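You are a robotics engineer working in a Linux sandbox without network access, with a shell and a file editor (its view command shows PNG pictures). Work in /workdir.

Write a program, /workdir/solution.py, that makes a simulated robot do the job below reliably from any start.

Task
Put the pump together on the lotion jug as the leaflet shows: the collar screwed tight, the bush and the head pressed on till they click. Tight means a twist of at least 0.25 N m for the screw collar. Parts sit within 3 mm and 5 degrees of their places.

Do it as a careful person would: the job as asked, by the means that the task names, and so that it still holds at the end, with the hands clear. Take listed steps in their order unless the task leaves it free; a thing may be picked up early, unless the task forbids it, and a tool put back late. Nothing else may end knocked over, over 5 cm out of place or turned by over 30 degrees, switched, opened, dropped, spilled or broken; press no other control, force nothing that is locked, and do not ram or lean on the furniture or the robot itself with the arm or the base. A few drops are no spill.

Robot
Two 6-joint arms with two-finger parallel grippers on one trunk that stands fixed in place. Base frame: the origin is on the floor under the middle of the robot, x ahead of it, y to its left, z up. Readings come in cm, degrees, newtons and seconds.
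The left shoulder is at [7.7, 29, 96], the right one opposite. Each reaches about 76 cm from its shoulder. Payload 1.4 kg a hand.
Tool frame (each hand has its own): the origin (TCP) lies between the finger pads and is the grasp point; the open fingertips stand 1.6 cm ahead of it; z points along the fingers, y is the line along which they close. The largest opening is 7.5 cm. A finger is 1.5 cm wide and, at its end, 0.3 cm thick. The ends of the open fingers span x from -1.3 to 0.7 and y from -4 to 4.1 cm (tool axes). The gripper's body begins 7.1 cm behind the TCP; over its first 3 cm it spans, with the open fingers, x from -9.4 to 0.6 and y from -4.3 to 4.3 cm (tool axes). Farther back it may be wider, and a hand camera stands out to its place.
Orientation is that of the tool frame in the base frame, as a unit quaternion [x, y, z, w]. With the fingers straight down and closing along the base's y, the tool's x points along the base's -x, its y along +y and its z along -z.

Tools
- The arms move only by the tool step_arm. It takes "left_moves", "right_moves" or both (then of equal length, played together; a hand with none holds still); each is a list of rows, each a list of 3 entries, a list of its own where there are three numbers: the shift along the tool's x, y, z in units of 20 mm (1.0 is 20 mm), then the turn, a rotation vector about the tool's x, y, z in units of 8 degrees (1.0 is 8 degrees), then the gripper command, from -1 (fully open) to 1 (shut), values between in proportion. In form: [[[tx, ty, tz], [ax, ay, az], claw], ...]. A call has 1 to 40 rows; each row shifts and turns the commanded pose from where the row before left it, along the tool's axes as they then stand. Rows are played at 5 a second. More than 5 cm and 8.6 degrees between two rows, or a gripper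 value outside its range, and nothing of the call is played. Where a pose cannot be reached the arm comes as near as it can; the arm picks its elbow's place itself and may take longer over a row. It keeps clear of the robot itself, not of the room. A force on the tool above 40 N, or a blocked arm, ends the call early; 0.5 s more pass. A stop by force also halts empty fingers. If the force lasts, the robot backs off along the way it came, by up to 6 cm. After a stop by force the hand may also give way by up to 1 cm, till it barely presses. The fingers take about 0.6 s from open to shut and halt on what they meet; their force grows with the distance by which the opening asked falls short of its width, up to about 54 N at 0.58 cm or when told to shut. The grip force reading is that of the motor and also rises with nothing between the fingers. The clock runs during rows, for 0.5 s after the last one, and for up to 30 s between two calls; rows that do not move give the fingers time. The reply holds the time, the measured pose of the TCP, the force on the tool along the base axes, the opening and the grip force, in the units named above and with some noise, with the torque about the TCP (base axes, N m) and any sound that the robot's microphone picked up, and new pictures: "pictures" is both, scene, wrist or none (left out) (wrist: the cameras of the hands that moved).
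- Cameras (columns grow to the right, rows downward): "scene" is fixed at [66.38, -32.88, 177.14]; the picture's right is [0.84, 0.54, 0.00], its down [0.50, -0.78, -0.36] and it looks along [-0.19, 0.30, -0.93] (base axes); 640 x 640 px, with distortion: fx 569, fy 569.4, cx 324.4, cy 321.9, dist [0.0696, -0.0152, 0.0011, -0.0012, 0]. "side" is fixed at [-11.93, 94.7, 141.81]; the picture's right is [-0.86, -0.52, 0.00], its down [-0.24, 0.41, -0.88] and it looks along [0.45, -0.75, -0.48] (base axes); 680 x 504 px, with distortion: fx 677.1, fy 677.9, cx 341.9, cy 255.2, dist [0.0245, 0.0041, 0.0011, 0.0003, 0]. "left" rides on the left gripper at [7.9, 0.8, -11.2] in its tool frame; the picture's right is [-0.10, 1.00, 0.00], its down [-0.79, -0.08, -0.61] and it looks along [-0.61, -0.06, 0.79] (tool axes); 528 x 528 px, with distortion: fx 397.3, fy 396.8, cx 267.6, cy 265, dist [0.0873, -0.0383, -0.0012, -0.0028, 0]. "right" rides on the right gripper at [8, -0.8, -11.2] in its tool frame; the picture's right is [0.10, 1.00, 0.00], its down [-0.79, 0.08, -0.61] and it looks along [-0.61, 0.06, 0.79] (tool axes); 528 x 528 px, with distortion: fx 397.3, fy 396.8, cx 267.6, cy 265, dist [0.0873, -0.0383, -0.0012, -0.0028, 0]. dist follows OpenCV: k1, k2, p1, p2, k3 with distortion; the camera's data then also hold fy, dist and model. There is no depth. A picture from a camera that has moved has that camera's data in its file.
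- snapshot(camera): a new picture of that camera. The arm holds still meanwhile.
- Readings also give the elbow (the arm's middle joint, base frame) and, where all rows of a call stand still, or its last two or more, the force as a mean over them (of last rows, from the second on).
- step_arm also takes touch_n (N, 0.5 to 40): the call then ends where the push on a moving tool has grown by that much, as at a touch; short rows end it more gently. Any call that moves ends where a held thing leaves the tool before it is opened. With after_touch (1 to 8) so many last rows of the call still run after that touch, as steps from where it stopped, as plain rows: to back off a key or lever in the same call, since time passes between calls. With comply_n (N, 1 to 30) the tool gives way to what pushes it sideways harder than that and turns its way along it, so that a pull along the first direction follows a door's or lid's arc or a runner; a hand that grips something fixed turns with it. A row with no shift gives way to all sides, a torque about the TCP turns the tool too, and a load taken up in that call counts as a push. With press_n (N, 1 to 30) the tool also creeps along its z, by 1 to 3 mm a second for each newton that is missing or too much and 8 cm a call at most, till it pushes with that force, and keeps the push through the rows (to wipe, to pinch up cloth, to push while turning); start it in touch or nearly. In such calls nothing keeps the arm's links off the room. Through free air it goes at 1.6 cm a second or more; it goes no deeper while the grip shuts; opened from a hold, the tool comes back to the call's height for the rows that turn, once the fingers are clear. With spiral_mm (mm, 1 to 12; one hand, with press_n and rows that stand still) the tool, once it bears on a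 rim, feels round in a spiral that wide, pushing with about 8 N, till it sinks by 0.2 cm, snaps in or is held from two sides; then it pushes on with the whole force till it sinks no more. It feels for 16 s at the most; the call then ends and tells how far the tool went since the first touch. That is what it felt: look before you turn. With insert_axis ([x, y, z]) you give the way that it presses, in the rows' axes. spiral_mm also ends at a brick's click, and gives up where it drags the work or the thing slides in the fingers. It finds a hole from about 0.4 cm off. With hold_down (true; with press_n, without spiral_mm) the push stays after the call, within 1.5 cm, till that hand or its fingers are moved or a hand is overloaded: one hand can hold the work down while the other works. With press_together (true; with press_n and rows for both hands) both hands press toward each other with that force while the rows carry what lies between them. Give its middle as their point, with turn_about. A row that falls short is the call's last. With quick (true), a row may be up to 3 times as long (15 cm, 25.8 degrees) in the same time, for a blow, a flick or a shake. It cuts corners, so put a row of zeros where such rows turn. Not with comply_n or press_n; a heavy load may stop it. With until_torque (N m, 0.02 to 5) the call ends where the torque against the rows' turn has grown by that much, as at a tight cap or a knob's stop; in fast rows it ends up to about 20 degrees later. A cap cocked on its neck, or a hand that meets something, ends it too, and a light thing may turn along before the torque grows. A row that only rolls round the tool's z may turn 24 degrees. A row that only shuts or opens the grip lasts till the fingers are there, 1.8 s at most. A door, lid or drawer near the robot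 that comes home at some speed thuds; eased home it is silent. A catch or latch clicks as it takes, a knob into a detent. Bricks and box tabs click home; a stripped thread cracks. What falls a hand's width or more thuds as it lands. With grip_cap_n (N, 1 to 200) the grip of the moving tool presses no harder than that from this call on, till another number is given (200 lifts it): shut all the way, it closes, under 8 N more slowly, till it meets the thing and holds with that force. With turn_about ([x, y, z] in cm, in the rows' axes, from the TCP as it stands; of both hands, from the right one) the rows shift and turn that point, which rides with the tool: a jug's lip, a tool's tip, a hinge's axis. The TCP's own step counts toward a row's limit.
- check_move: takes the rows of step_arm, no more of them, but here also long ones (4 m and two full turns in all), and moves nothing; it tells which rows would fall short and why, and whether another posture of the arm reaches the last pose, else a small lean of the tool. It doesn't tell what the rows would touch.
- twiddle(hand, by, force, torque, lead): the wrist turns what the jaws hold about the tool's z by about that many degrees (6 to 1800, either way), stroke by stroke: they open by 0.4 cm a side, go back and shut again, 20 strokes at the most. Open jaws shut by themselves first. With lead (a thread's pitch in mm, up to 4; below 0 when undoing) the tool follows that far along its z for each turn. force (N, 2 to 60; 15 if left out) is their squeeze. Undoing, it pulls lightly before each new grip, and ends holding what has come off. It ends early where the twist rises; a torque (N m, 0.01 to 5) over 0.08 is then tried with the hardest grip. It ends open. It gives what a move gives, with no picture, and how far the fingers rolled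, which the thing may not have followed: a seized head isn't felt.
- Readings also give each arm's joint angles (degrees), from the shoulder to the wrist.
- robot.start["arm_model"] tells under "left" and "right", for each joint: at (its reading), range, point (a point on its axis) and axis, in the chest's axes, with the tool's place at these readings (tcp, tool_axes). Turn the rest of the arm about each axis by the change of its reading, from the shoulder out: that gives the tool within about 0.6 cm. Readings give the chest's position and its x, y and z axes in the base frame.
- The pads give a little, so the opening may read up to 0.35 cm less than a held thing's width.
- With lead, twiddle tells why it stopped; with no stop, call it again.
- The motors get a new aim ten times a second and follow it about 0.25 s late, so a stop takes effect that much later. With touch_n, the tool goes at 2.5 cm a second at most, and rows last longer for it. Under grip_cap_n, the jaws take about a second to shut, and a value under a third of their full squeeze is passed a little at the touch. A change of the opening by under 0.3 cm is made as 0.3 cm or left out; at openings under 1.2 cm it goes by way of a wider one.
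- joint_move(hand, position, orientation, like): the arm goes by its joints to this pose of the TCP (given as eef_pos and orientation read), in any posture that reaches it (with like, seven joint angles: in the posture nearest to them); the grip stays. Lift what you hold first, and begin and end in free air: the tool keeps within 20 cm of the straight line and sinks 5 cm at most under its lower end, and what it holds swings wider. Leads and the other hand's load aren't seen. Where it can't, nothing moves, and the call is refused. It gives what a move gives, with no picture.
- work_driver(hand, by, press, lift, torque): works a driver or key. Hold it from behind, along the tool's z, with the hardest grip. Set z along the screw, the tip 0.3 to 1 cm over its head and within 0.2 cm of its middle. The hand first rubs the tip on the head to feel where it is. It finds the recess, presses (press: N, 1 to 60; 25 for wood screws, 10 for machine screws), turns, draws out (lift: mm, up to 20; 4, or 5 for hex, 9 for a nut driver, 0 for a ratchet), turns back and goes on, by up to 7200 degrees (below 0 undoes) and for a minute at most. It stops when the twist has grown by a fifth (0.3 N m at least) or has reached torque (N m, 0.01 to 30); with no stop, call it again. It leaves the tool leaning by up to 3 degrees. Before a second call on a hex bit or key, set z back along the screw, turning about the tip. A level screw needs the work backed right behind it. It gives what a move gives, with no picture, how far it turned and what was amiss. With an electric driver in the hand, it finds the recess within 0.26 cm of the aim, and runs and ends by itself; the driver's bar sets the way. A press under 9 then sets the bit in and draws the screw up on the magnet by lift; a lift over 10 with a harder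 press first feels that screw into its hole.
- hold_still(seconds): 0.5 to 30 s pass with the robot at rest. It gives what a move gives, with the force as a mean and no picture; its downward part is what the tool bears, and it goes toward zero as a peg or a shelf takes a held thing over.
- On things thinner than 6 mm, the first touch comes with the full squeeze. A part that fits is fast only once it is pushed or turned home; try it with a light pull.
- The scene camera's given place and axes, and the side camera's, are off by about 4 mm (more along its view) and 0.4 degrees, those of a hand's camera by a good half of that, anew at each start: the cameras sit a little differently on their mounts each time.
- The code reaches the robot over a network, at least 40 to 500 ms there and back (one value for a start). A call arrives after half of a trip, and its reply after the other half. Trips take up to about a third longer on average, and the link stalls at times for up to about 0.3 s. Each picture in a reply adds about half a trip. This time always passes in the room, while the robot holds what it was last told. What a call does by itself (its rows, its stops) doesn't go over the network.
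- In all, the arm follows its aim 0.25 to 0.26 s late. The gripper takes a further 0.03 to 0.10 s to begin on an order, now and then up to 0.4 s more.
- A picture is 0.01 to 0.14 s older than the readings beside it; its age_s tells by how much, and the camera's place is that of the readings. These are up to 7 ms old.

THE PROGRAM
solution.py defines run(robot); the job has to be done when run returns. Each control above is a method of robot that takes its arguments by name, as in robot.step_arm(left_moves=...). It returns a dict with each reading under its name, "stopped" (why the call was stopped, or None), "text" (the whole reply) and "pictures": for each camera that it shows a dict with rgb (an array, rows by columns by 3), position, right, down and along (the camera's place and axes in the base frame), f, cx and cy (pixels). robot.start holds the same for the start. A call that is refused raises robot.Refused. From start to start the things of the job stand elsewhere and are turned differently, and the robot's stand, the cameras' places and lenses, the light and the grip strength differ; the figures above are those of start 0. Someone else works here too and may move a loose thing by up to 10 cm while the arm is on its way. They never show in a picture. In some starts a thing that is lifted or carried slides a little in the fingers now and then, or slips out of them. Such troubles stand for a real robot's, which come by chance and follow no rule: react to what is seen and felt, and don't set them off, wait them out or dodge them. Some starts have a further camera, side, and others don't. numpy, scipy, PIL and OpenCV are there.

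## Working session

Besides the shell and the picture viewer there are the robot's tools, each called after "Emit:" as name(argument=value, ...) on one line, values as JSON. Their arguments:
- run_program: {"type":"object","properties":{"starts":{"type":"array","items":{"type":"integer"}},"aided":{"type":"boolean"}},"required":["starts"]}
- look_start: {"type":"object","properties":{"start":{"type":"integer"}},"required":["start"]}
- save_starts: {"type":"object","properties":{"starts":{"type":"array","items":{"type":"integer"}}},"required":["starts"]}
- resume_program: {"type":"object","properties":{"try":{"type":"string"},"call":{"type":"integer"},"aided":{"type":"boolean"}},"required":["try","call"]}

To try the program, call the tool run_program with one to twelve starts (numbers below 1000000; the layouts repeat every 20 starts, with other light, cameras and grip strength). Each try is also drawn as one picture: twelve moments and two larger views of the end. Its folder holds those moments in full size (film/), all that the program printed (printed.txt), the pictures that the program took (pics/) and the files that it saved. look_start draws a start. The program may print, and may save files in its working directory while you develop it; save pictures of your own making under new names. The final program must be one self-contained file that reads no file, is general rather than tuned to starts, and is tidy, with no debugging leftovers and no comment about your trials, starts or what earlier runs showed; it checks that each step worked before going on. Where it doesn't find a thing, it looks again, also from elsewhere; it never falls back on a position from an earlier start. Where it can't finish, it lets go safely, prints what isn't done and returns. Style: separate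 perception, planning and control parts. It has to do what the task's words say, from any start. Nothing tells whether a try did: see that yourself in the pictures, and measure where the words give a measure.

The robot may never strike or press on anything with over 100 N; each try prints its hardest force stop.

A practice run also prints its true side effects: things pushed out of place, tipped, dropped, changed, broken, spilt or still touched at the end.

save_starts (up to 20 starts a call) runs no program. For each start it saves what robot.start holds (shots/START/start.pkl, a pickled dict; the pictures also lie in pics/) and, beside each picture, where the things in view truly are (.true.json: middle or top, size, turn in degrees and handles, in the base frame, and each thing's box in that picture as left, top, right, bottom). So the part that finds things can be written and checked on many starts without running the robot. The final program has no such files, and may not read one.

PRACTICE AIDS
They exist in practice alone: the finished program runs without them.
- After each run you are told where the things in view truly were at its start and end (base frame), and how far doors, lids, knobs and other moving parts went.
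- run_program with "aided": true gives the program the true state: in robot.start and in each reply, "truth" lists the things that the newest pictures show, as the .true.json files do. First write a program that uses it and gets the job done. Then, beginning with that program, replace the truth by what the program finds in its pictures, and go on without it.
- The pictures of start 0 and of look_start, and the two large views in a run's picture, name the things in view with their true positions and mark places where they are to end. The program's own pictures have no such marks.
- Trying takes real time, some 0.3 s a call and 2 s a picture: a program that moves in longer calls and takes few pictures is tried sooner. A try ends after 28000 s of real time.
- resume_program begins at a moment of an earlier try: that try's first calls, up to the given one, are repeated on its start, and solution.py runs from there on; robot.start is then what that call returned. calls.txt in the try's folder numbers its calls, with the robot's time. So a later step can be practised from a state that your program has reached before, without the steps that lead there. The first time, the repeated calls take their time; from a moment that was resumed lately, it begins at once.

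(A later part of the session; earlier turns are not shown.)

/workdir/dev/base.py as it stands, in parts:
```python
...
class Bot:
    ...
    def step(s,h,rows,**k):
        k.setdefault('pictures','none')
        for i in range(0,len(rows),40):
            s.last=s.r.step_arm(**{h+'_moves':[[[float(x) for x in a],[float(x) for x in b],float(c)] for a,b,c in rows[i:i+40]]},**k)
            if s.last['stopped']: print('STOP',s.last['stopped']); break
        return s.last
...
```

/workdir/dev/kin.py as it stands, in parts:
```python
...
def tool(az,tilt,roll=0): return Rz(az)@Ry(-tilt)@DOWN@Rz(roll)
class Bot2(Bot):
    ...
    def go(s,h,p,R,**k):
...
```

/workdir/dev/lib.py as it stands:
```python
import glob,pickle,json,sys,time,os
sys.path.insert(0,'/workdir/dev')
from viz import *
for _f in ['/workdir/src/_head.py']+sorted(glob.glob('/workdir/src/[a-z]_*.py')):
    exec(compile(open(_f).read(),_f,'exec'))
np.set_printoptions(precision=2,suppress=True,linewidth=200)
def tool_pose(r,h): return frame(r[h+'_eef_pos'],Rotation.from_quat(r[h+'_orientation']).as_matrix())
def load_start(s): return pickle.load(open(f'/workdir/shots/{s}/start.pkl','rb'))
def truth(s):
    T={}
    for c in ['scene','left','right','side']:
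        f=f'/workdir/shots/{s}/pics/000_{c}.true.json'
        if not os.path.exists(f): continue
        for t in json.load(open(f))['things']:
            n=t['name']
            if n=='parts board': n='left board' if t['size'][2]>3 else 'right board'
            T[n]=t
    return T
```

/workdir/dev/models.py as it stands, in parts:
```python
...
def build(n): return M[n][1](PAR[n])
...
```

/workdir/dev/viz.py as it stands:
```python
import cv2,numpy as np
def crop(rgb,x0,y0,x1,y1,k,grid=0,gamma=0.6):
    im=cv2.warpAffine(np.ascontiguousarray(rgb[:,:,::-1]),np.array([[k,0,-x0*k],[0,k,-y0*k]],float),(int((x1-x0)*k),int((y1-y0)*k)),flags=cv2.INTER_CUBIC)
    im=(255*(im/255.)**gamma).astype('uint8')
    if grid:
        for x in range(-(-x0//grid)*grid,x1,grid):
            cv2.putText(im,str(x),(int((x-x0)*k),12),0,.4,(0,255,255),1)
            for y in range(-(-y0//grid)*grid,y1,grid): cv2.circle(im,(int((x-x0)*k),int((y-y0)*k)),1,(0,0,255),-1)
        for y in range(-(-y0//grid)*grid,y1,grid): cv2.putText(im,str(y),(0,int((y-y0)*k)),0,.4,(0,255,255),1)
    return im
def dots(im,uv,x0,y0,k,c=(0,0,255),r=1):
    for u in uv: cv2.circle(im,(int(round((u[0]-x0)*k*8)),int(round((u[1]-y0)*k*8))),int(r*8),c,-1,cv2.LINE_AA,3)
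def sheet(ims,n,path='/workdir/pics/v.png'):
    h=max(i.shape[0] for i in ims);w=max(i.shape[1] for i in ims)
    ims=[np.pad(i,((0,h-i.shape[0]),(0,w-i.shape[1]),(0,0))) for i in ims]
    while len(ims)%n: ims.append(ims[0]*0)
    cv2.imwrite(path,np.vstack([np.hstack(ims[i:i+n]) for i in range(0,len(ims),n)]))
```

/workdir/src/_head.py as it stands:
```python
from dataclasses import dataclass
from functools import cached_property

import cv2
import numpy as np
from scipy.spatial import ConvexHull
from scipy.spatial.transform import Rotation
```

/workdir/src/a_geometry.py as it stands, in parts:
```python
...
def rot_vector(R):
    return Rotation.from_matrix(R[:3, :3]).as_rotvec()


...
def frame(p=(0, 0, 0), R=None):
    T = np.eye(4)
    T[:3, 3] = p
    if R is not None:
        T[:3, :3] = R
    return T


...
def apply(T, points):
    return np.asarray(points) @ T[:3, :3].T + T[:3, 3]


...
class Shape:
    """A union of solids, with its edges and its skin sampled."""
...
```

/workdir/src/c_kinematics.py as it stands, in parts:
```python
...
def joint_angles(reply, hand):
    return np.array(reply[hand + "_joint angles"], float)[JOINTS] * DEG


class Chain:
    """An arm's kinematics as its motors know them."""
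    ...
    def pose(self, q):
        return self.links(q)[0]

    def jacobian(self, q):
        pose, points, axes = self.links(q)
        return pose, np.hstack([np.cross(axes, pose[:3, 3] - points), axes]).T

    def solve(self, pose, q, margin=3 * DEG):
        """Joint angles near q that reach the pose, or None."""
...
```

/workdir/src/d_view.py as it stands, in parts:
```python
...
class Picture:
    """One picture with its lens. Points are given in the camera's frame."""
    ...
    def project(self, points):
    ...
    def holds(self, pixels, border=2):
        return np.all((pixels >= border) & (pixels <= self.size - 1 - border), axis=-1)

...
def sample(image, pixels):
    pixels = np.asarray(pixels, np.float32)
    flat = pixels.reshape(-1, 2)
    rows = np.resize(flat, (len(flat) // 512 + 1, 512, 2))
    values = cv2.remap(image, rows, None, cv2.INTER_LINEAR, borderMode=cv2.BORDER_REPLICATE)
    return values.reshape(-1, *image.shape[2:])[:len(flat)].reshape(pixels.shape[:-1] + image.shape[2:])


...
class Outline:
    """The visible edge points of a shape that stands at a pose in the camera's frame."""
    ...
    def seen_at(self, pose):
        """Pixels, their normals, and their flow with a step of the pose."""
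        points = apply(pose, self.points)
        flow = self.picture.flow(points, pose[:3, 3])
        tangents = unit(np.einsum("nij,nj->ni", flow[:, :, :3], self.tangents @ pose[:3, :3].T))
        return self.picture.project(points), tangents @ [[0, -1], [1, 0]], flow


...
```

Emit:
run_program(starts=[0,2])

```text
start 0: the program ran to its end; ended at 205 s after 224 calls; force stops 0; side effects: none; picture: runs/007_start0/film.png
truly, at the start (base frame, cm): neck gasket middle [40.5, 14.1, 75.7], turned -87.0 degrees; pump barrel middle [53.3, 12.4, 76.5], turned 94.0 degrees; steel ball middle [49.6, 34.1, 75.5], turned -85.0 degrees; pump spring middle [34.6, 32.7, 77.0], turned -92.0 degrees; pump piston middle [44.9, 29.1, 78.3], turned 63.0 degrees; blue ball middle [36.7, -37.3, 75.4], turned -35.0 degrees; lock clip middle [62.8, -36.6, 75.0], turned 19.0 degrees; guide bush middle [47.0, -24.0, 75.7], turned 98.0 degrees; screw collar middle [53.6, -18.5, 75.9], turned 55.0 degrees; pump head middle [43.3, -40.1, 76.2], turned -123.0 degrees; parts board middle [47.0, 21.5, 76.1], turned -87.0 degrees; lotion jug middle [47.5, -3.0, 80.9], turned -90.0 degrees; jug holder middle [47.5, -3.0, 75.5], turned -90.0 degrees; parts board middle [45.4, -29.6, 75.0], turned -83.0 degrees
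truly, at the end (base frame, cm): neck gasket middle [40.5, 14.1, 75.7], turned -87.0 degrees; pump barrel middle [53.3, 12.4, 76.5], turned 94.0 degrees; steel ball middle [49.6, 34.1, 75.5], turned -85.0 degrees; pump spring middle [34.6, 32.7, 77.0], turned -92.0 degrees; pump piston middle [44.9, 29.1, 78.3], turned 63.0 degrees; lock clip middle [62.8, -36.6, 75.0], turned 19.0 degrees; guide bush middle [47.0, -24.0, 75.7], turned 98.0 degrees; screw collar middle [53.6, -18.5, 75.9], turned 55.0 degrees; pump head middle [43.3, -40.1, 76.2], turned -123.0 degrees; parts board middle [45.4, -29.6, 75.0], turned -83.0 degrees; parts board middle [47.0, 21.5, 76.1], turned -87.0 degrees; lotion jug middle [47.5, -3.0, 80.9], turned -90.0 degrees; jug holder middle [47.5, -3.0, 75.5], turned -90.0 degrees
move right t 4.5 aim [45. -8. 97.] err [0.17 0.15 0.14] rot [ 0.12 -0.31 -0.13] F [-3.7, -3.1, -0.9] q [29.5, 21.0, 0.0, 84.0, 44.7, 89.9, -0.3]
move right t 106.4 aim [ 40. -35.  85.] err [-0.09 -0.02 -0.08] rot [-0.11  0.13 -0.01] F [3.5, 0.5, -0.3] q [-8.0, 21.9, 0.0, 108.0, 40.2, 88.7, -7.9]

start 2: the program ran to its end; ended at 211 s after 224 calls; force stops 0; side effects: none; picture: runs/007_start2/film.png
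truly, at the start (base frame, cm): neck gasket middle [28.4, 20.1, 75.7], turned -94.0 degrees; pump barrel middle [49.9, 37.2, 76.4], turned 31.0 degrees; steel ball middle [31.1, 30.6, 75.5], turned -147.0 degrees; pump spring middle [48.3, 28.7, 77.0], turned 16.0 degrees; pump piston middle [37.7, 27.1, 78.3], turned -4.0 degrees; blue ball middle [32.8, -26.8, 75.4], turned 0.0 degrees; lock clip middle [35.5, -32.3, 75.8], turned 159.0 degrees; guide bush middle [36.9, -11.2, 75.6], turned 178.0 degrees; screw collar middle [29.3, -18.8, 75.9], turned 73.0 degrees; pump head middle [44.2, -31.2, 76.2], turned 54.0 degrees; lotion jug middle [37.5, 2.0, 80.9], turned -90.0 degrees; jug holder middle [37.5, 2.0, 75.5], turned -90.0 degrees; parts board middle [37.4, -26.0, 75.0], turned -97.0 degrees; parts board middle [35.9, 26.6, 76.1], turned -94.0 degrees
truly, at the end (base frame, cm): neck gasket middle [28.4, 20.1, 75.7], turned -94.0 degrees; pump barrel middle [49.9, 37.2, 76.4], turned 31.0 degrees; steel ball middle [31.1, 30.6, 75.5], turned -147.0 degrees; pump spring middle [48.3, 28.7, 77.0], turned 16.0 degrees; pump piston middle [37.7, 27.1, 78.3], turned -4.0 degrees; blue ball middle [32.8, -26.8, 75.4], turned 0.0 degrees; lock clip middle [35.5, -32.3, 75.8], turned 159.0 degrees; guide bush middle [36.9, -11.2, 75.6], turned 178.0 degrees; screw collar middle [29.3, -18.8, 75.9], turned 73.0 degrees; pump head middle [44.2, -31.2, 76.2], turned 54.0 degrees; parts board middle [37.4, -26.0, 75.0], turned -97.0 degrees; leaflet middle [69.5, -11.6, 87.3], turned -102.0 degrees; parts board middle [35.9, 26.6, 76.1], turned -94.0 degrees; lotion jug middle [37.5, 2.0, 80.9], turned -90.0 degrees; jug holder middle [37.5, 2.0, 75.5], turned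 -90.0 degrees
move right t 3.8 aim [45. -8. 97.] err [0.08 0.08 0.11] rot [-0.25 -0.47  0.51] F [-0.2, -0.3, 1.9] q [29.5, 20.7, 0.0, 84.5, 44.5, 89.8, -1.1]
move right t 109.4 aim [ 40. -35.  85.] err [-0.07 -0.12  0.01] rot [ 0.02  0.13 -0.23] F [-0.2, 1.1, 0.2] q [-8.2, 21.9, 0.0, 107.9, 40.3, 88.7, -7.8]
```

```bash
cd /workdir; export OMP_NUM_THREADS=1; cat > dev/t4.py <<'E'
import sys;sys.path.insert(0,'/workdir/dev')
from lib import *
im=np.full((4*230,6*250,3),255,'uint8');row=0
for s in(0,2):
    m,log=pickle.load(open(f'/workdir/runs/007_start{s}/log.pkl','rb'));ch=Chain(m,frame([0,0,96]))
    for L in log:
        qc=np.array([l[0] for l in L])/DEG;q=np.array([ch.solve(l[1],l[2]) for l in L])/DEG
        q=(q+np.array([l[2] for l in L])/DEG*[0,0,0,0,0,0])
        e=q-qc
        print(s,'lag min',e.min(0),'max',e.max(0))
        for j in range(6):
            o=np.array([j*250+5,row*230+115])
            for y,c in((qc[:,j]-qc[0,j],(0,0,255)),(q[:,j]-qc[0,j],(255,0,0))):
                y=y[:70]
                cv2.polylines(im,[np.int32(np.c_[np.arange(len(y))*3.4,-y*60]+o)],False,c,1,cv2.LINE_AA)
        row+=1
cv2.imwrite('/workdir/pics/v.png',im)
E
python3 dev/t4.py
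```

```text
0 lag min [-0.29 -0.2  -0.97 -1.14 -0.91 -0.13] max [0.19 0.86 0.3  0.36 0.5  1.38]
0 lag min [-0.46 -0.84 -0.21 -1.39 -0.36 -1.52] max [0.11 0.11 0.81 0.05 0.81 0.24]
2 lag min [-0.56 -0.43 -0.65 -1.76 -1.26 -1.45] max [0.04 0.96 0.78 0.   0.08 0.  ]
2 lag min [ 0.   -0.28 -0.68 -1.61 -0.15 -1.06] max [0.76 0.75 0.31 0.04 1.32 0.55]
```

View /workdir/pics/v.png

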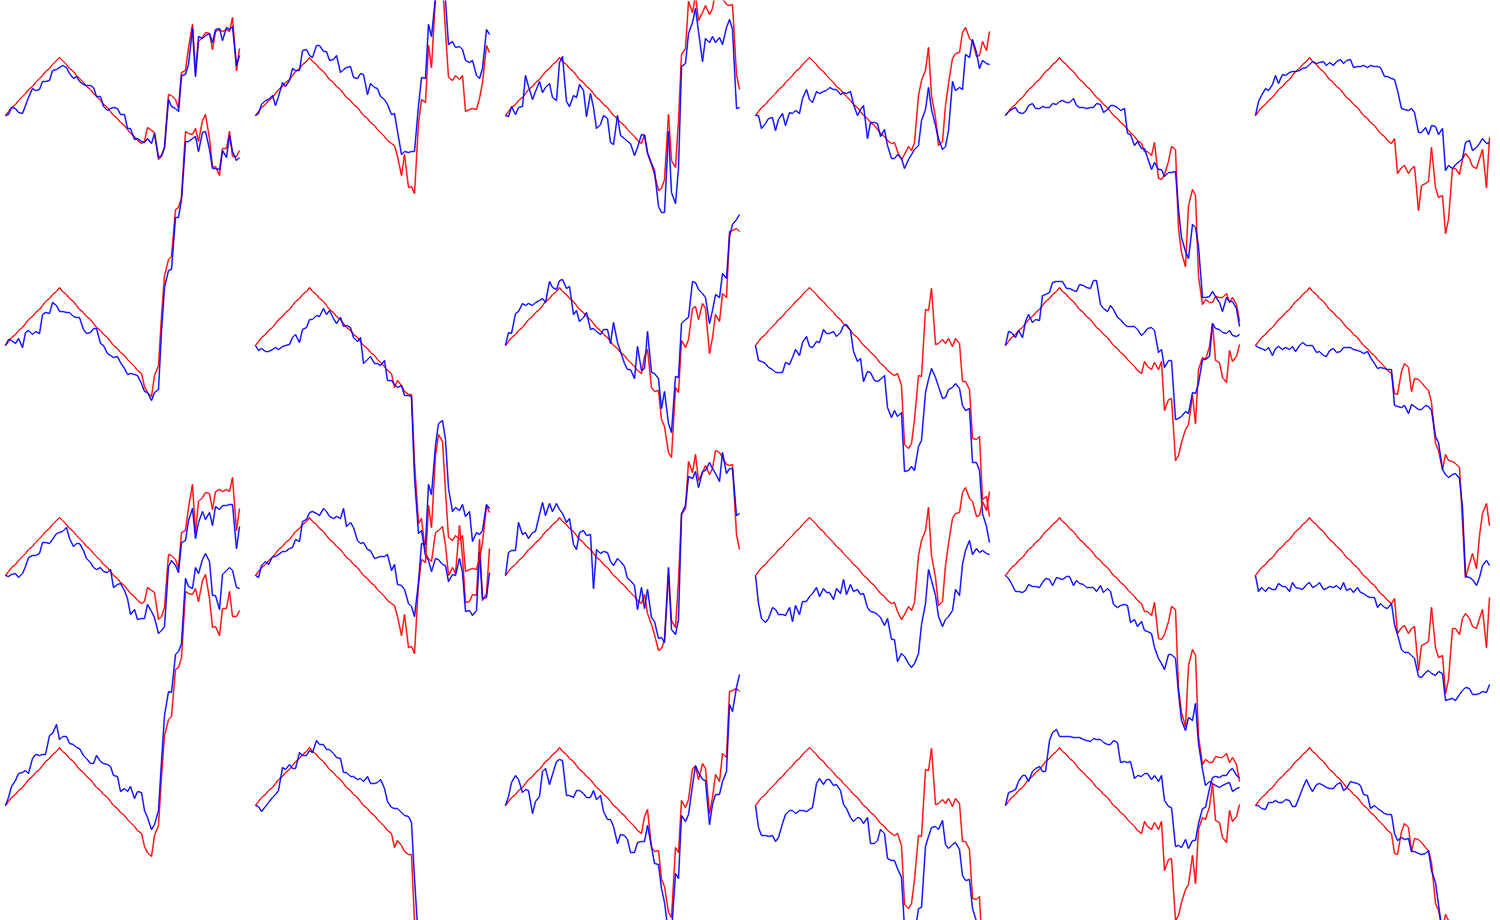

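```bash
cd /workdir; export OMP_NUM_THREADS=1; cat > dev/t4.py <<'E'
import sys;sys.path.insert(0,'/workdir/dev')
from lib import *
from scipy.optimize import least_squares
for s in(0,2):
    m,log=pickle.load(open(f'/workdir/runs/007_start{s}/log.pkl','rb'));ch=Chain(m,frame([0,0,96]))
    for L in log:
        qc=np.array([l[0] for l in L])/DEG;q=np.array([ch.solve(l[1],l[2]) for l in L])/DEG
        qr=np.array([l[2] for l in L])/DEG
        print('q from pose - q read: sd',(q-qr).std(0))
        P=np.array([l[1][:3,3] for l in L]);Pc=np.array([ch.pose(x*DEG)[:3,3] for x in qc])
        if s==0: print(np.c_[np.diff(Pc,axis=0),np.diff(P,axis=0)][4:16].T)
        q=qr+(q-qr).mean(0)
        R=[];X=[]
        for j in range(6):
            def res(x):
                b,d,c=x;t=qc[1:,j]-b;p=np.clip(q[:-1,j],t-d,t+d);return p+c*(t-p)-q[1:,j]
            r=least_squares(res,[(qc-q)[:,j].mean(),.3,.1]);R.append(r.fun);X.append(r.x)
        R=np.array(R).T;J=ch.jacobian(q[20]*DEG)[1]
        print(np.array(X).T[1:],'\nres',R.std(0),'cart',(R@J.T*DEG).std(0)[:3],'naive',(np.diff(P-Pc,axis=0)).std(0))
E
python3 dev/t4.py
```

```text
q from pose - q read: sd [0.04 0.05 0.09 0.09 0.06 0.05]
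[[-0.06 -0.06 -0.06 -0.06 -0.06 -0.06 -0.06 -0.06 -0.06 -0.06 -0.06 -0.06]
 [ 0.01  0.01  0.01  0.01  0.    0.    0.    0.    0.    0.    0.    0.  ]
 [-0.09 -0.09 -0.09 -0.09 -0.09 -0.09 -0.09 -0.09 -0.09 -0.09 -0.09 -0.09]
 [-0.01 -0.16 -0.03 -0.01  0.02 -0.14  0.02 -0.05 -0.01 -0.06 -0.04 -0.19]
 [-0.01  0.02  0.06  0.13  0.01 -0.06  0.12 -0.02  0.01  0.09  0.   -0.09]
 [-0.06 -0.15 -0.03 -0.06  0.01 -0.21 -0.04 -0.04 -0.02 -0.15  0.   -0.27]]
[[0.16 0.34 0.38 0.64 0.5  0.65]
 [0.49 0.2  0.51 0.2  0.09 0.06]] 
res [0.08 0.11 0.2  0.11 0.09 0.07] cart [0.08 0.06 0.08] naive [0.1  0.08 0.14]
q from pose - q read: sd [0.04 0.06 0.07 0.07 0.07 0.06]
[[-0.07 -0.07 -0.07 -0.07 -0.07 -0.07 -0.07 -0.07 -0.07 -0.07 -0.07 -0.07]
 [ 0.03  0.03  0.03  0.03  0.03  0.03  0.03  0.03  0.03  0.03  0.03  0.03]
 [-0.06 -0.06 -0.06 -0.05 -0.05 -0.05 -0.05 -0.05 -0.05 -0.05 -0.05 -0.05]
 [-0.08  0.04 -0.01  0.01 -0.1  -0.01 -0.09 -0.02 -0.15 -0.06 -0.04 -0.06]
 [-0.05  0.08 -0.01 -0.01  0.03 -0.02  0.08  0.02  0.01  0.07 -0.03 -0.06]
 [-0.07 -0.01  0.01 -0.01 -0.03 -0.02 -0.08  0.   -0.06 -0.07 -0.01 -0.13]]
[[ 0.09  0.3   0.19  0.45  0.44  0.73]
 [ 0.31  0.1  -0.06  0.15  0.12  0.09]] 
res [0.09 0.09 0.16 0.13 0.08 0.07] cart [0.08 0.05 0.06] naive [0.14 0.08 0.09]
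q from pose - q read: sd [0.04 0.05 0.08 0.07 0.06 0.05]
[[0.31 0.45 0.36 0.61 0.58 0.54]
 [0.59 0.17 0.36 0.11 0.14 0.04]] 
res [0.1  0.12 0.21 0.11 0.08 0.08] cart [0.07 0.08 0.09] naive [0.11 0.1  0.17]
q from pose - q read: sd [0.04 0.05 0.07 0.07 0.05 0.06]
[[0.19 0.37 0.22 0.55 0.5  0.65]
 [0.26 0.21 0.19 0.11 0.05 0.12]] 
res [0.11 0.11 0.16 0.11 0.08 0.08] cart [0.08 0.06 0.06] naive [0.14 0.09 0.1 ]
```

```bash
cd /workdir; cat > solution.py <<'E'
exec(open('/workdir/dev/lib.py').read())
exec(open('/workdir/dev/base.py').read());exec(open('/workdir/dev/kin.py').read())
def run(robot):
    b=Bot2(robot);h='right';rng=np.random.default_rng(0)
    ch=Chain(robot.start['arm_model'][h],frame([0,0,96]));log={}
    b.go(h,[45,-8,97],tool(30,30))
    S=dict(qc=ch.solve(tool_pose(b.last,h),joint_angles(b.last,h)));q0=S['qc'].copy()
    def play(name,qs):
        rows=[]
        for q in qs:
            D=inv(ch.pose(S['qc']))@ch.pose(q);S['qc']=q;rows.append([D[:3,3]/2,rot_vector(D)/DEG/8,-1])
        r=b.step(h,rows);log.setdefault(name,[]).append((S['qc'],tool_pose(r,h),joint_angles(r,h),r[h+'_force']))
    for k in range(10): play('zero',[q0])
    for k in range(6):
        r=robot.hold_still(seconds=1);log.setdefault('hold',[]).append((S['qc'],tool_pose(r,h),joint_angles(r,h),r[h+'_force']))
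    d=np.array([.2,.35,.3,.6,.55,.65])*DEG*[1,1,-1,1,1,1]
    for k in range(12):
        q=q0+rng.normal(size=6)*.4*DEG
        play('dither',[q+d*a for a in (2.5,2.5,-2,-2,1.6,1.6,-1.3,-1.3,1,1,-.7,-.7,.4,0)])
    for k in range(12):
        q=q0+rng.normal(size=6)*.4*DEG
        play('dither2',[q+d*a for a in (4,-3.5,3,-2.6,2.2,-1.8,1.5,-1.2,.9,-.6,.3,0)])
    P0=ch.pose(q0)
    for n in (2,10):
      for k in range(8):
        play('up%d'%n,[ch.solve(frame([0,0,2*a])@P0,q0) for a in(.5,1)])
        play('down%d'%n,[ch.solve(frame([0,0,2*(1-a)])@P0,q0) for a in np.arange(1,n+1)/n])
    for k in range(20): play('stair',[ch.solve(frame([0,0,-.15*k])@P0,q0)])
    pickle.dump((robot.start['arm_model'][h],log),open('log.pkl','wb'))
E
cat > dev/t4.py <<'E'
import sys;sys.path.insert(0,'/workdir/dev')
from lib import *
m,log=pickle.load(open(f'/workdir/runs/{sys.argv[1]}/log.pkl','rb'));ch=Chain(m,frame([0,0,96]))
for n,L in log.items():
    E=np.array([gap(ch.pose(l[0]),l[1]) for l in L])*[1,1,1,57,57,57]
    print(n,'mean',E.mean(0),'sd',E.std(0))
    if n in('zero','hold','stair','down10'): print(E[:,:3].T)
E
```

```text
(no output)
```

Emit:
run_program(starts=[0])

```text
start 0: the program ran to its end; ended at 156 s after 94 calls; force stops 0; side effects: none; picture: runs/008_start0/film.png
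truly, at the start (base frame, cm): neck gasket middle [40.5, 14.1, 75.7], turned -87.0 degrees; pump barrel middle [53.3, 12.4, 76.5], turned 94.0 degrees; steel ball middle [49.6, 34.1, 75.5], turned -85.0 degrees; pump spring middle [34.6, 32.7, 77.0], turned -92.0 degrees; pump piston middle [44.9, 29.1, 78.3], turned 63.0 degrees; blue ball middle [36.7, -37.3, 75.4], turned -35.0 degrees; lock clip middle [62.8, -36.6, 75.0], turned 19.0 degrees; guide bush middle [47.0, -24.0, 75.7], turned 98.0 degrees; screw collar middle [53.6, -18.5, 75.9], turned 55.0 degrees; pump head middle [43.3, -40.1, 76.2], turned -123.0 degrees; parts board middle [47.0, 21.5, 76.1], turned -87.0 degrees; lotion jug middle [47.5, -3.0, 80.9], turned -90.0 degrees; jug holder middle [47.5, -3.0, 75.5], turned -90.0 degrees; parts board middle [45.4, -29.6, 75.0], turned -83.0 degrees
truly, at the end (base frame, cm): neck gasket middle [40.5, 14.1, 75.7], turned -87.0 degrees; pump barrel middle [53.3, 12.4, 76.5], turned 94.0 degrees; steel ball middle [49.6, 34.1, 75.5], turned -85.0 degrees; pump spring middle [34.6, 32.7, 77.0], turned -92.0 degrees; pump piston middle [44.9, 29.1, 78.3], turned 63.0 degrees; blue ball middle [36.7, -37.3, 75.4], turned -35.0 degrees; lock clip middle [62.8, -36.6, 75.0], turned 19.0 degrees; guide bush middle [47.0, -24.0, 75.7], turned 98.0 degrees; screw collar middle [53.6, -18.5, 75.9], turned 55.0 degrees; pump head middle [43.3, -40.1, 76.2], turned -123.0 degrees; lotion jug middle [47.5, -3.0, 80.9], turned -90.0 degrees; jug holder middle [47.5, -3.0, 75.5], turned -90.0 degrees; parts board middle [45.4, -29.6, 75.0], turned -83.0 degrees; parts board middle [47.0, 21.5, 76.1], turned -87.0 degrees; leaflet middle [84.5, 3.0, 87.3],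 turned -83.0 degrees
move right t 4.6 aim [45. -8. 97.] err [0.13 0.12 0.12] rot [ 0.22 -0.17 -0.2 ] F [-3.9, -3.1, -1.0] q [29.4, 20.8, 0.0, 84.3, 44.5, 89.8, -0.2]
```

```bash
cd /workdir; python3 dev/t4.py 008_start0
```

```text
zero mean [ 0.03  0.03  0.02  0.16 -0.07 -0.09] sd [0.01 0.01 0.01 0.   0.   0.  ]
[[0.01 0.01 0.02 0.02 0.03 0.03 0.04 0.04 0.04 0.05]
 [0.02 0.02 0.03 0.03 0.03 0.03 0.04 0.04 0.04 0.04]
 [0.01 0.01 0.02 0.02 0.02 0.03 0.03 0.03 0.03 0.03]]
hold mean [ 0.09  0.04  0.02  0.22 -0.17 -0.2 ] sd [0.01 0.01 0.   0.   0.   0.  ]
[[0.07 0.08 0.09 0.09 0.1  0.11]
 [0.02 0.03 0.03 0.04 0.04 0.05]
 [0.01 0.02 0.02 0.02 0.02 0.02]]
dither mean [ 0.27  0.24  0.08  0.66 -0.31 -0.39] sd [0.09 0.03 0.11 0.18 0.15 0.06]
dither2 mean [ 0.27  0.22  0.06  0.61 -0.3  -0.5 ] sd [0.06 0.07 0.08 0.12 0.16 0.1 ]
up2 mean [ 0.52  0.33 -0.02  0.87 -1.03 -0.8 ] sd [0.05 0.04 0.11 0.07 0.13 0.07]
down2 mean [-0.08  0.02 -0.08  0.    0.48 -0.77] sd [0.04 0.06 0.09 0.07 0.13 0.07]
up10 mean [ 0.49  0.32  0.07  0.85 -1.01 -0.74] sd [0.05 0.07 0.1  0.07 0.14 0.06]
down10 mean [ 0.07  0.11  0.1   0.21  0.07 -0.68] sd [0.02 0.01 0.05 0.05 0.05 0.05]
[[0.1  0.08 0.05 0.08 0.06 0.07 0.08 0.03]
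 [0.14 0.09 0.09 0.11 0.1  0.1  0.11 0.11]
 [0.11 0.08 0.08 0.08 0.12 0.06 0.23 0.08]]
stair mean [ 0.04  0.09  0.22  0.28 -0.01 -0.7 ] sd [0.04 0.04 0.08 0.07 0.12 0.07]
[[ 0.06  0.07  0.08  0.02  0.06  0.06  0.1  -0.05  0.06  0.07  0.   -0.01  0.04 -0.04 -0.01  0.03  0.03  0.05  0.1  -0.02]
 [ 0.13  0.1   0.07  0.02  0.05  0.08  0.03  0.06  0.12  0.1   0.05  0.1   0.12  0.03  0.05  0.06  0.15  0.14  0.16  0.17]
 [ 0.08  0.19  0.23  0.14  0.19  0.19  0.23  0.18  0.31  0.23  0.08  0.19  0.26  0.16  0.21  0.2   0.35  0.36  0.38  0.28]]
```

```bash
cd /workdir
export OMP_NUM_THREADS=1; cat > dev/t3.py <<'E'
import sys;sys.path.insert(0,'/workdir/dev')
from lib import *
exec(open('/workdir/dev/models.py').read())
L=pickle.load(open('/workdir/runs/005_start0/log.pkl','rb'))
print([(l[0],l[1]) for l in L[14:]])
B=Shape([box((-9.4,.7),(-4.4,4.4),(-10.2,-6.6)),box((6.2,10.2),(-2.6,1.0),(-14,-9.6)),rod(3.6,(-4.4,0,-10),(-4.4,0,-22))],.3,2)
ims=[]
for l in L[14:]:
    if l[1]!='left': continue
    p=Picture(l[2]['pictures']['left']);T=inv(p.told_pose)@tool_pose(l[3],'right');im=crop(p.rgb,0,0,528,400,1.3,gamma=.5)
    for S,X in [(B,np.eye(4))]+[(f,frame([0,s*l[3]['right_grip_width']/2,0])) for f,s in zip(build('finger'),(1,-1))]:
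        o=Outline(p,S,T@X,lambda P:np.zeros(len(P),bool),most=600)
        if len(o): dots(im,o.seen_at(T@X)[0],0,0,1.3,r=.7)
    ims.append(im[::-1,::-1])
sheet(ims[:4],2)
E
python3 dev/t3.py; python3 -c "
import pickle,numpy as np
m=pickle.load(open('shots/0/start.pkl','rb'))['arm_model']['right'];print(m)"
```

```text
[('hand', 'left'), ('hand', 'left'), ('hand', 'left'), ('hand', 'left'), ('hand', 'left')]
{'at': [-29.92, 4.67, 0.0, 93.81, 81.85, 90.31, -29.32], 'range': [[-148.0, 173.0], [-88.0, 118.0], [0.0, 0.0], [2.0, 175.0], [-88.0, 88.0], [2.0, 178.0], [-118.0, 118.0]], 'point': [[6.0, -30.0, -4.09], [7.73, -31.0, 0.0], [7.73, -31.0, 0.0], [9.6, -32.07, 26.31], [31.37, -44.59, 28.63], [34.75, -46.55, 21.21], [31.3, -44.58, 17.7]], 'axis': [[0.0, 0.0, 1.0], [0.4988, 0.8667, 0.0], [0.0, 0.0, 0.0], [0.4988, 0.8667, 0.0], [0.4988, 0.8667, 0.0], [-0.8667, 0.4988, 0.0058], [-0.0077, -0.0018, -1.0]], 'slides': [False, False, False, False, False, False, False], 'tcp': [26.8, -44.56, 4.64], 'tool_axes': [[-0.9999, 0.0105, 0.0077], [0.0105, 0.9999, -0.0018], [-0.0077, -0.0018, -1.0]]}
```

View /workdir/pics/v.png

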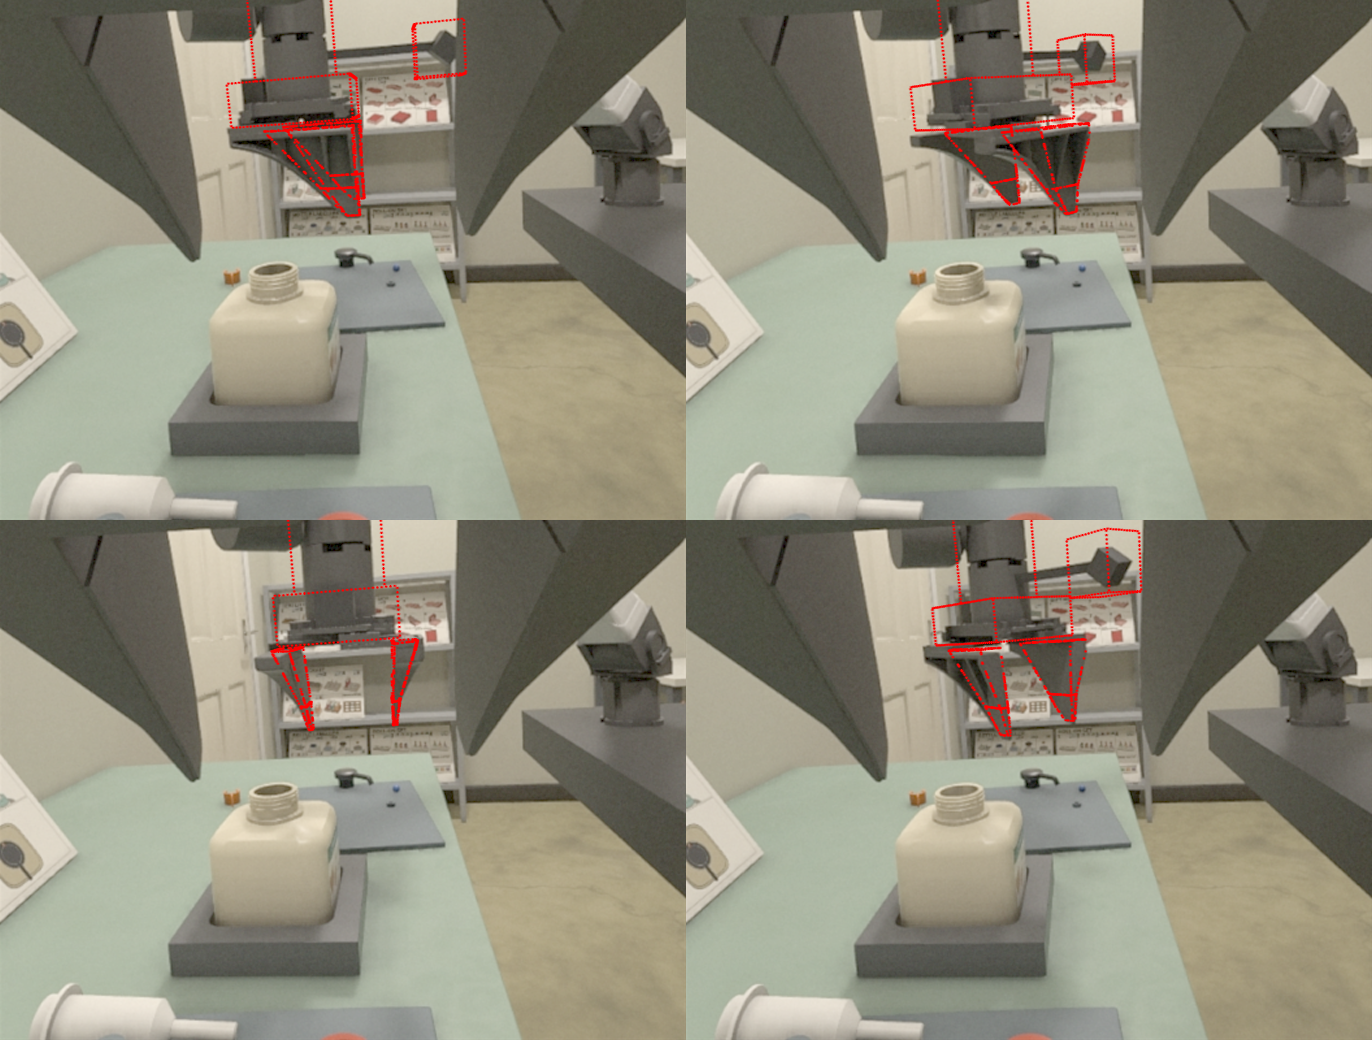

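```bash
cd /workdir; export OMP_NUM_THREADS=1; cat > dev/t3.py <<'E'
import sys;sys.path.insert(0,'/workdir/dev')
from lib import *
ims=[]
for name in sys.argv[1:]:
  for s in (2,5,8,16):
    T=truth(s)
    L=pickle.load(open(f'/workdir/runs/006_start{s}/log.pkl','rb'))
    for l in L:
        if name in l[0]:
            p=Picture(l[2]['pictures'][l[1]]);c=p.project(apply(inv(p.told_pose),np.array(T[l[0]]['centre'])))
            w=65
            ims.append(crop(p.rgb,int(c[0]-w),int(c[1]-w),int(c[0]+w),int(c[1]+w),130/w,gamma=.7)[::-1,::-1])
for n in ('pump spring','steel ball'):
  for s in (2,5,8,16):
    T=truth(s);L=pickle.load(open(f'/workdir/runs/006_start{s}/log.pkl','rb'));k=0
    for l in L[:16]:
            p=Picture(l[2]['pictures'][l[1]]);c=p.project(apply(inv(p.told_pose),np.array(T[n]['centre'])))
            if l[1]=='scene' or (l[0]=='survey' and p.holds(c,30) and c[1]<300 and k<2):
                w=32;k+=1
                ims.append(crop(p.rgb,int(c[0]-w),int(c[1]-w),int(c[0]+w),int(c[1]+w),130/w,gamma=.7)[::-1,::-1])
sheet(ims,7)
E
python3 dev/t3.py spring
```

```text
(no output)
```

View /workdir/pics/v.png

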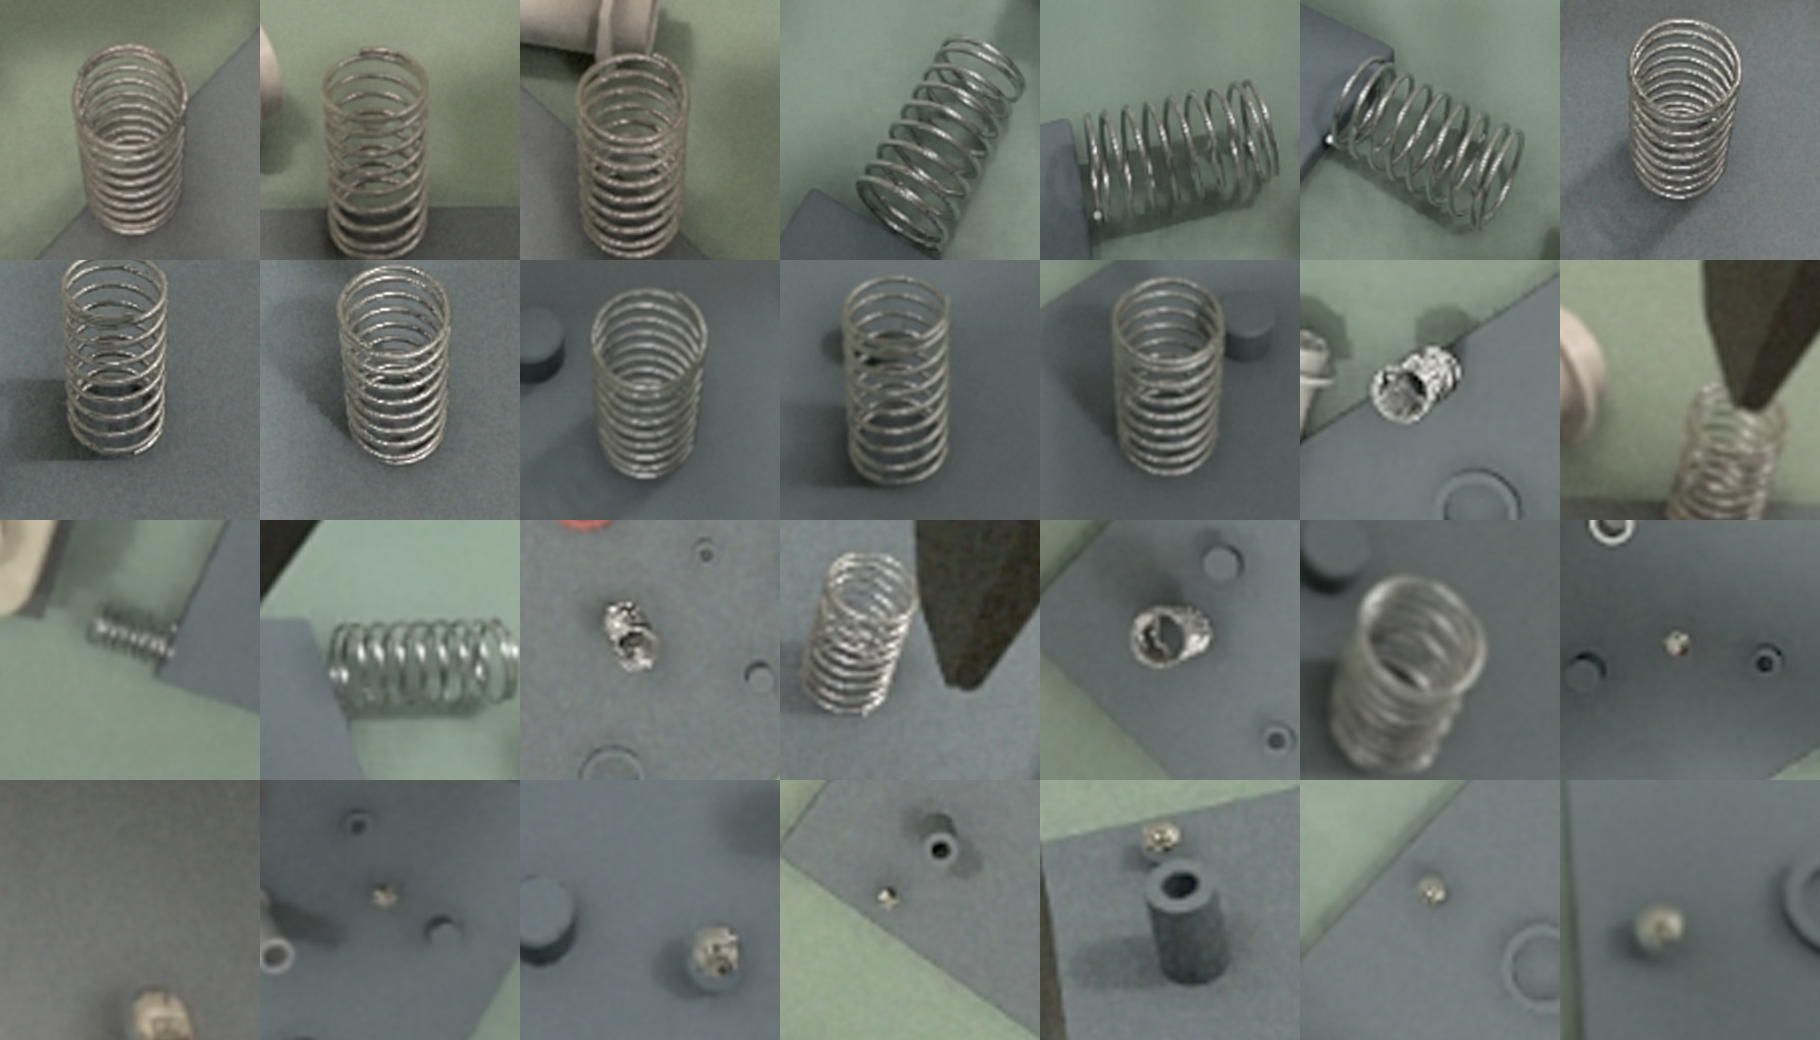

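```bash
cd /workdir; export OMP_NUM_THREADS=1; cat > dev/fitspring.py <<'E'
import sys;sys.path.insert(0,'/workdir/dev')
from lib import *
from scipy.optimize import minimize
V=pickle.load(open('/workdir/dev/ba_out.pkl','rb'))
G={}
for s in (2,8,16):
    P=Picture(load_start(s)['pictures']['left']);G[s]=[]
    for v in V:
        if v['s']==s and 'spring' in v['name']:
            g=np.log(v['rgb'][...,0].astype(np.float32)+10);G[s].append((P,inv(v['cam']),cv2.GaussianBlur(g,(0,0),1.0)-cv2.GaussianBlur(g,(0,0),3),v['rgb']))
del V
def helix(N,e,r,H,slope,hand,ph):
    t=np.linspace(0,N,900);z=np.interp(t,[0,e,N-e,N],[-H,-H+slope*e,H-slope*e,H]);a=hand*2*np.pi*t+ph
    return np.c_[r*np.cos(a),r*np.sin(a),z]
def score(s,X): return np.mean([sample(im,P.project(apply(T,X))).mean() for P,T,im,_ in G[s]])
C={s:np.array(truth(s)['pump spring']['centre'])*[1,1,0]+[0,0,77.05] for s in G}
R=[]
for hand in(1,-1):
  for N in np.arange(7,11.6,.25):
    for e in(.5,.75,1):
        b=[max((score(s,helix(N,e,1.17,2.17,.05,hand,ph)+C[s]),ph) for ph in np.arange(0,6.28,.4)) for s in G]
        R.append((np.mean([x[0] for x in b]),hand,N,e,[x[1] for x in b]))
R.sort(key=lambda r:-r[0]);print([np.round(r[:4],3) for r in R[:5]])
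_,hand,N,e,ph=R[0]
X=lambda x,i,s:helix(*x[:5],hand,x[5+3*i])+C[s]+[x[6+3*i],x[7+3*i],0]
r=minimize(lambda x:-sum(score(s,X(x,i,s)) for i,s in enumerate(G)),np.r_[N,e,1.17,2.17,.05,ph[0],0,0,ph[1],0,0,ph[2],0,0],method='Powell' if 0 else 'BFGS',options=dict(eps=.01))
print(r.fun/3,np.round(r.x,3).tolist())
ims=[]
for i,s in enumerate(G):
    P,T,_,rgb=G[s][1];c=P.project(apply(T,C[s])).astype(int)-65;im=crop(rgb,c[0],c[1],c[0]+130,c[1]+130,3.5);dots(im,P.project(apply(T,X(r.x,i,s)))[::2],c[0],c[1],3.5,r=.7);ims.append(im)
sheet(ims,3)
E
python3 dev/fitspring.py
```

```text
[array([0.08, 1.  , 8.5 , 0.5 ]), array([0.07, 1.  , 9.  , 0.75]), array([0.07, 1.  , 9.5 , 1.  ]), array([0.07, 1.  , 8.75, 0.5 ]), array([0.07, 1.  , 9.25, 0.75])]
-0.08435082 [8.471, 0.512, 1.15, 2.13, 0.049, 1.208, -0.016, 0.026, 5.19, -0.026, 0.014, 4.801, 0.026, -0.004]
```

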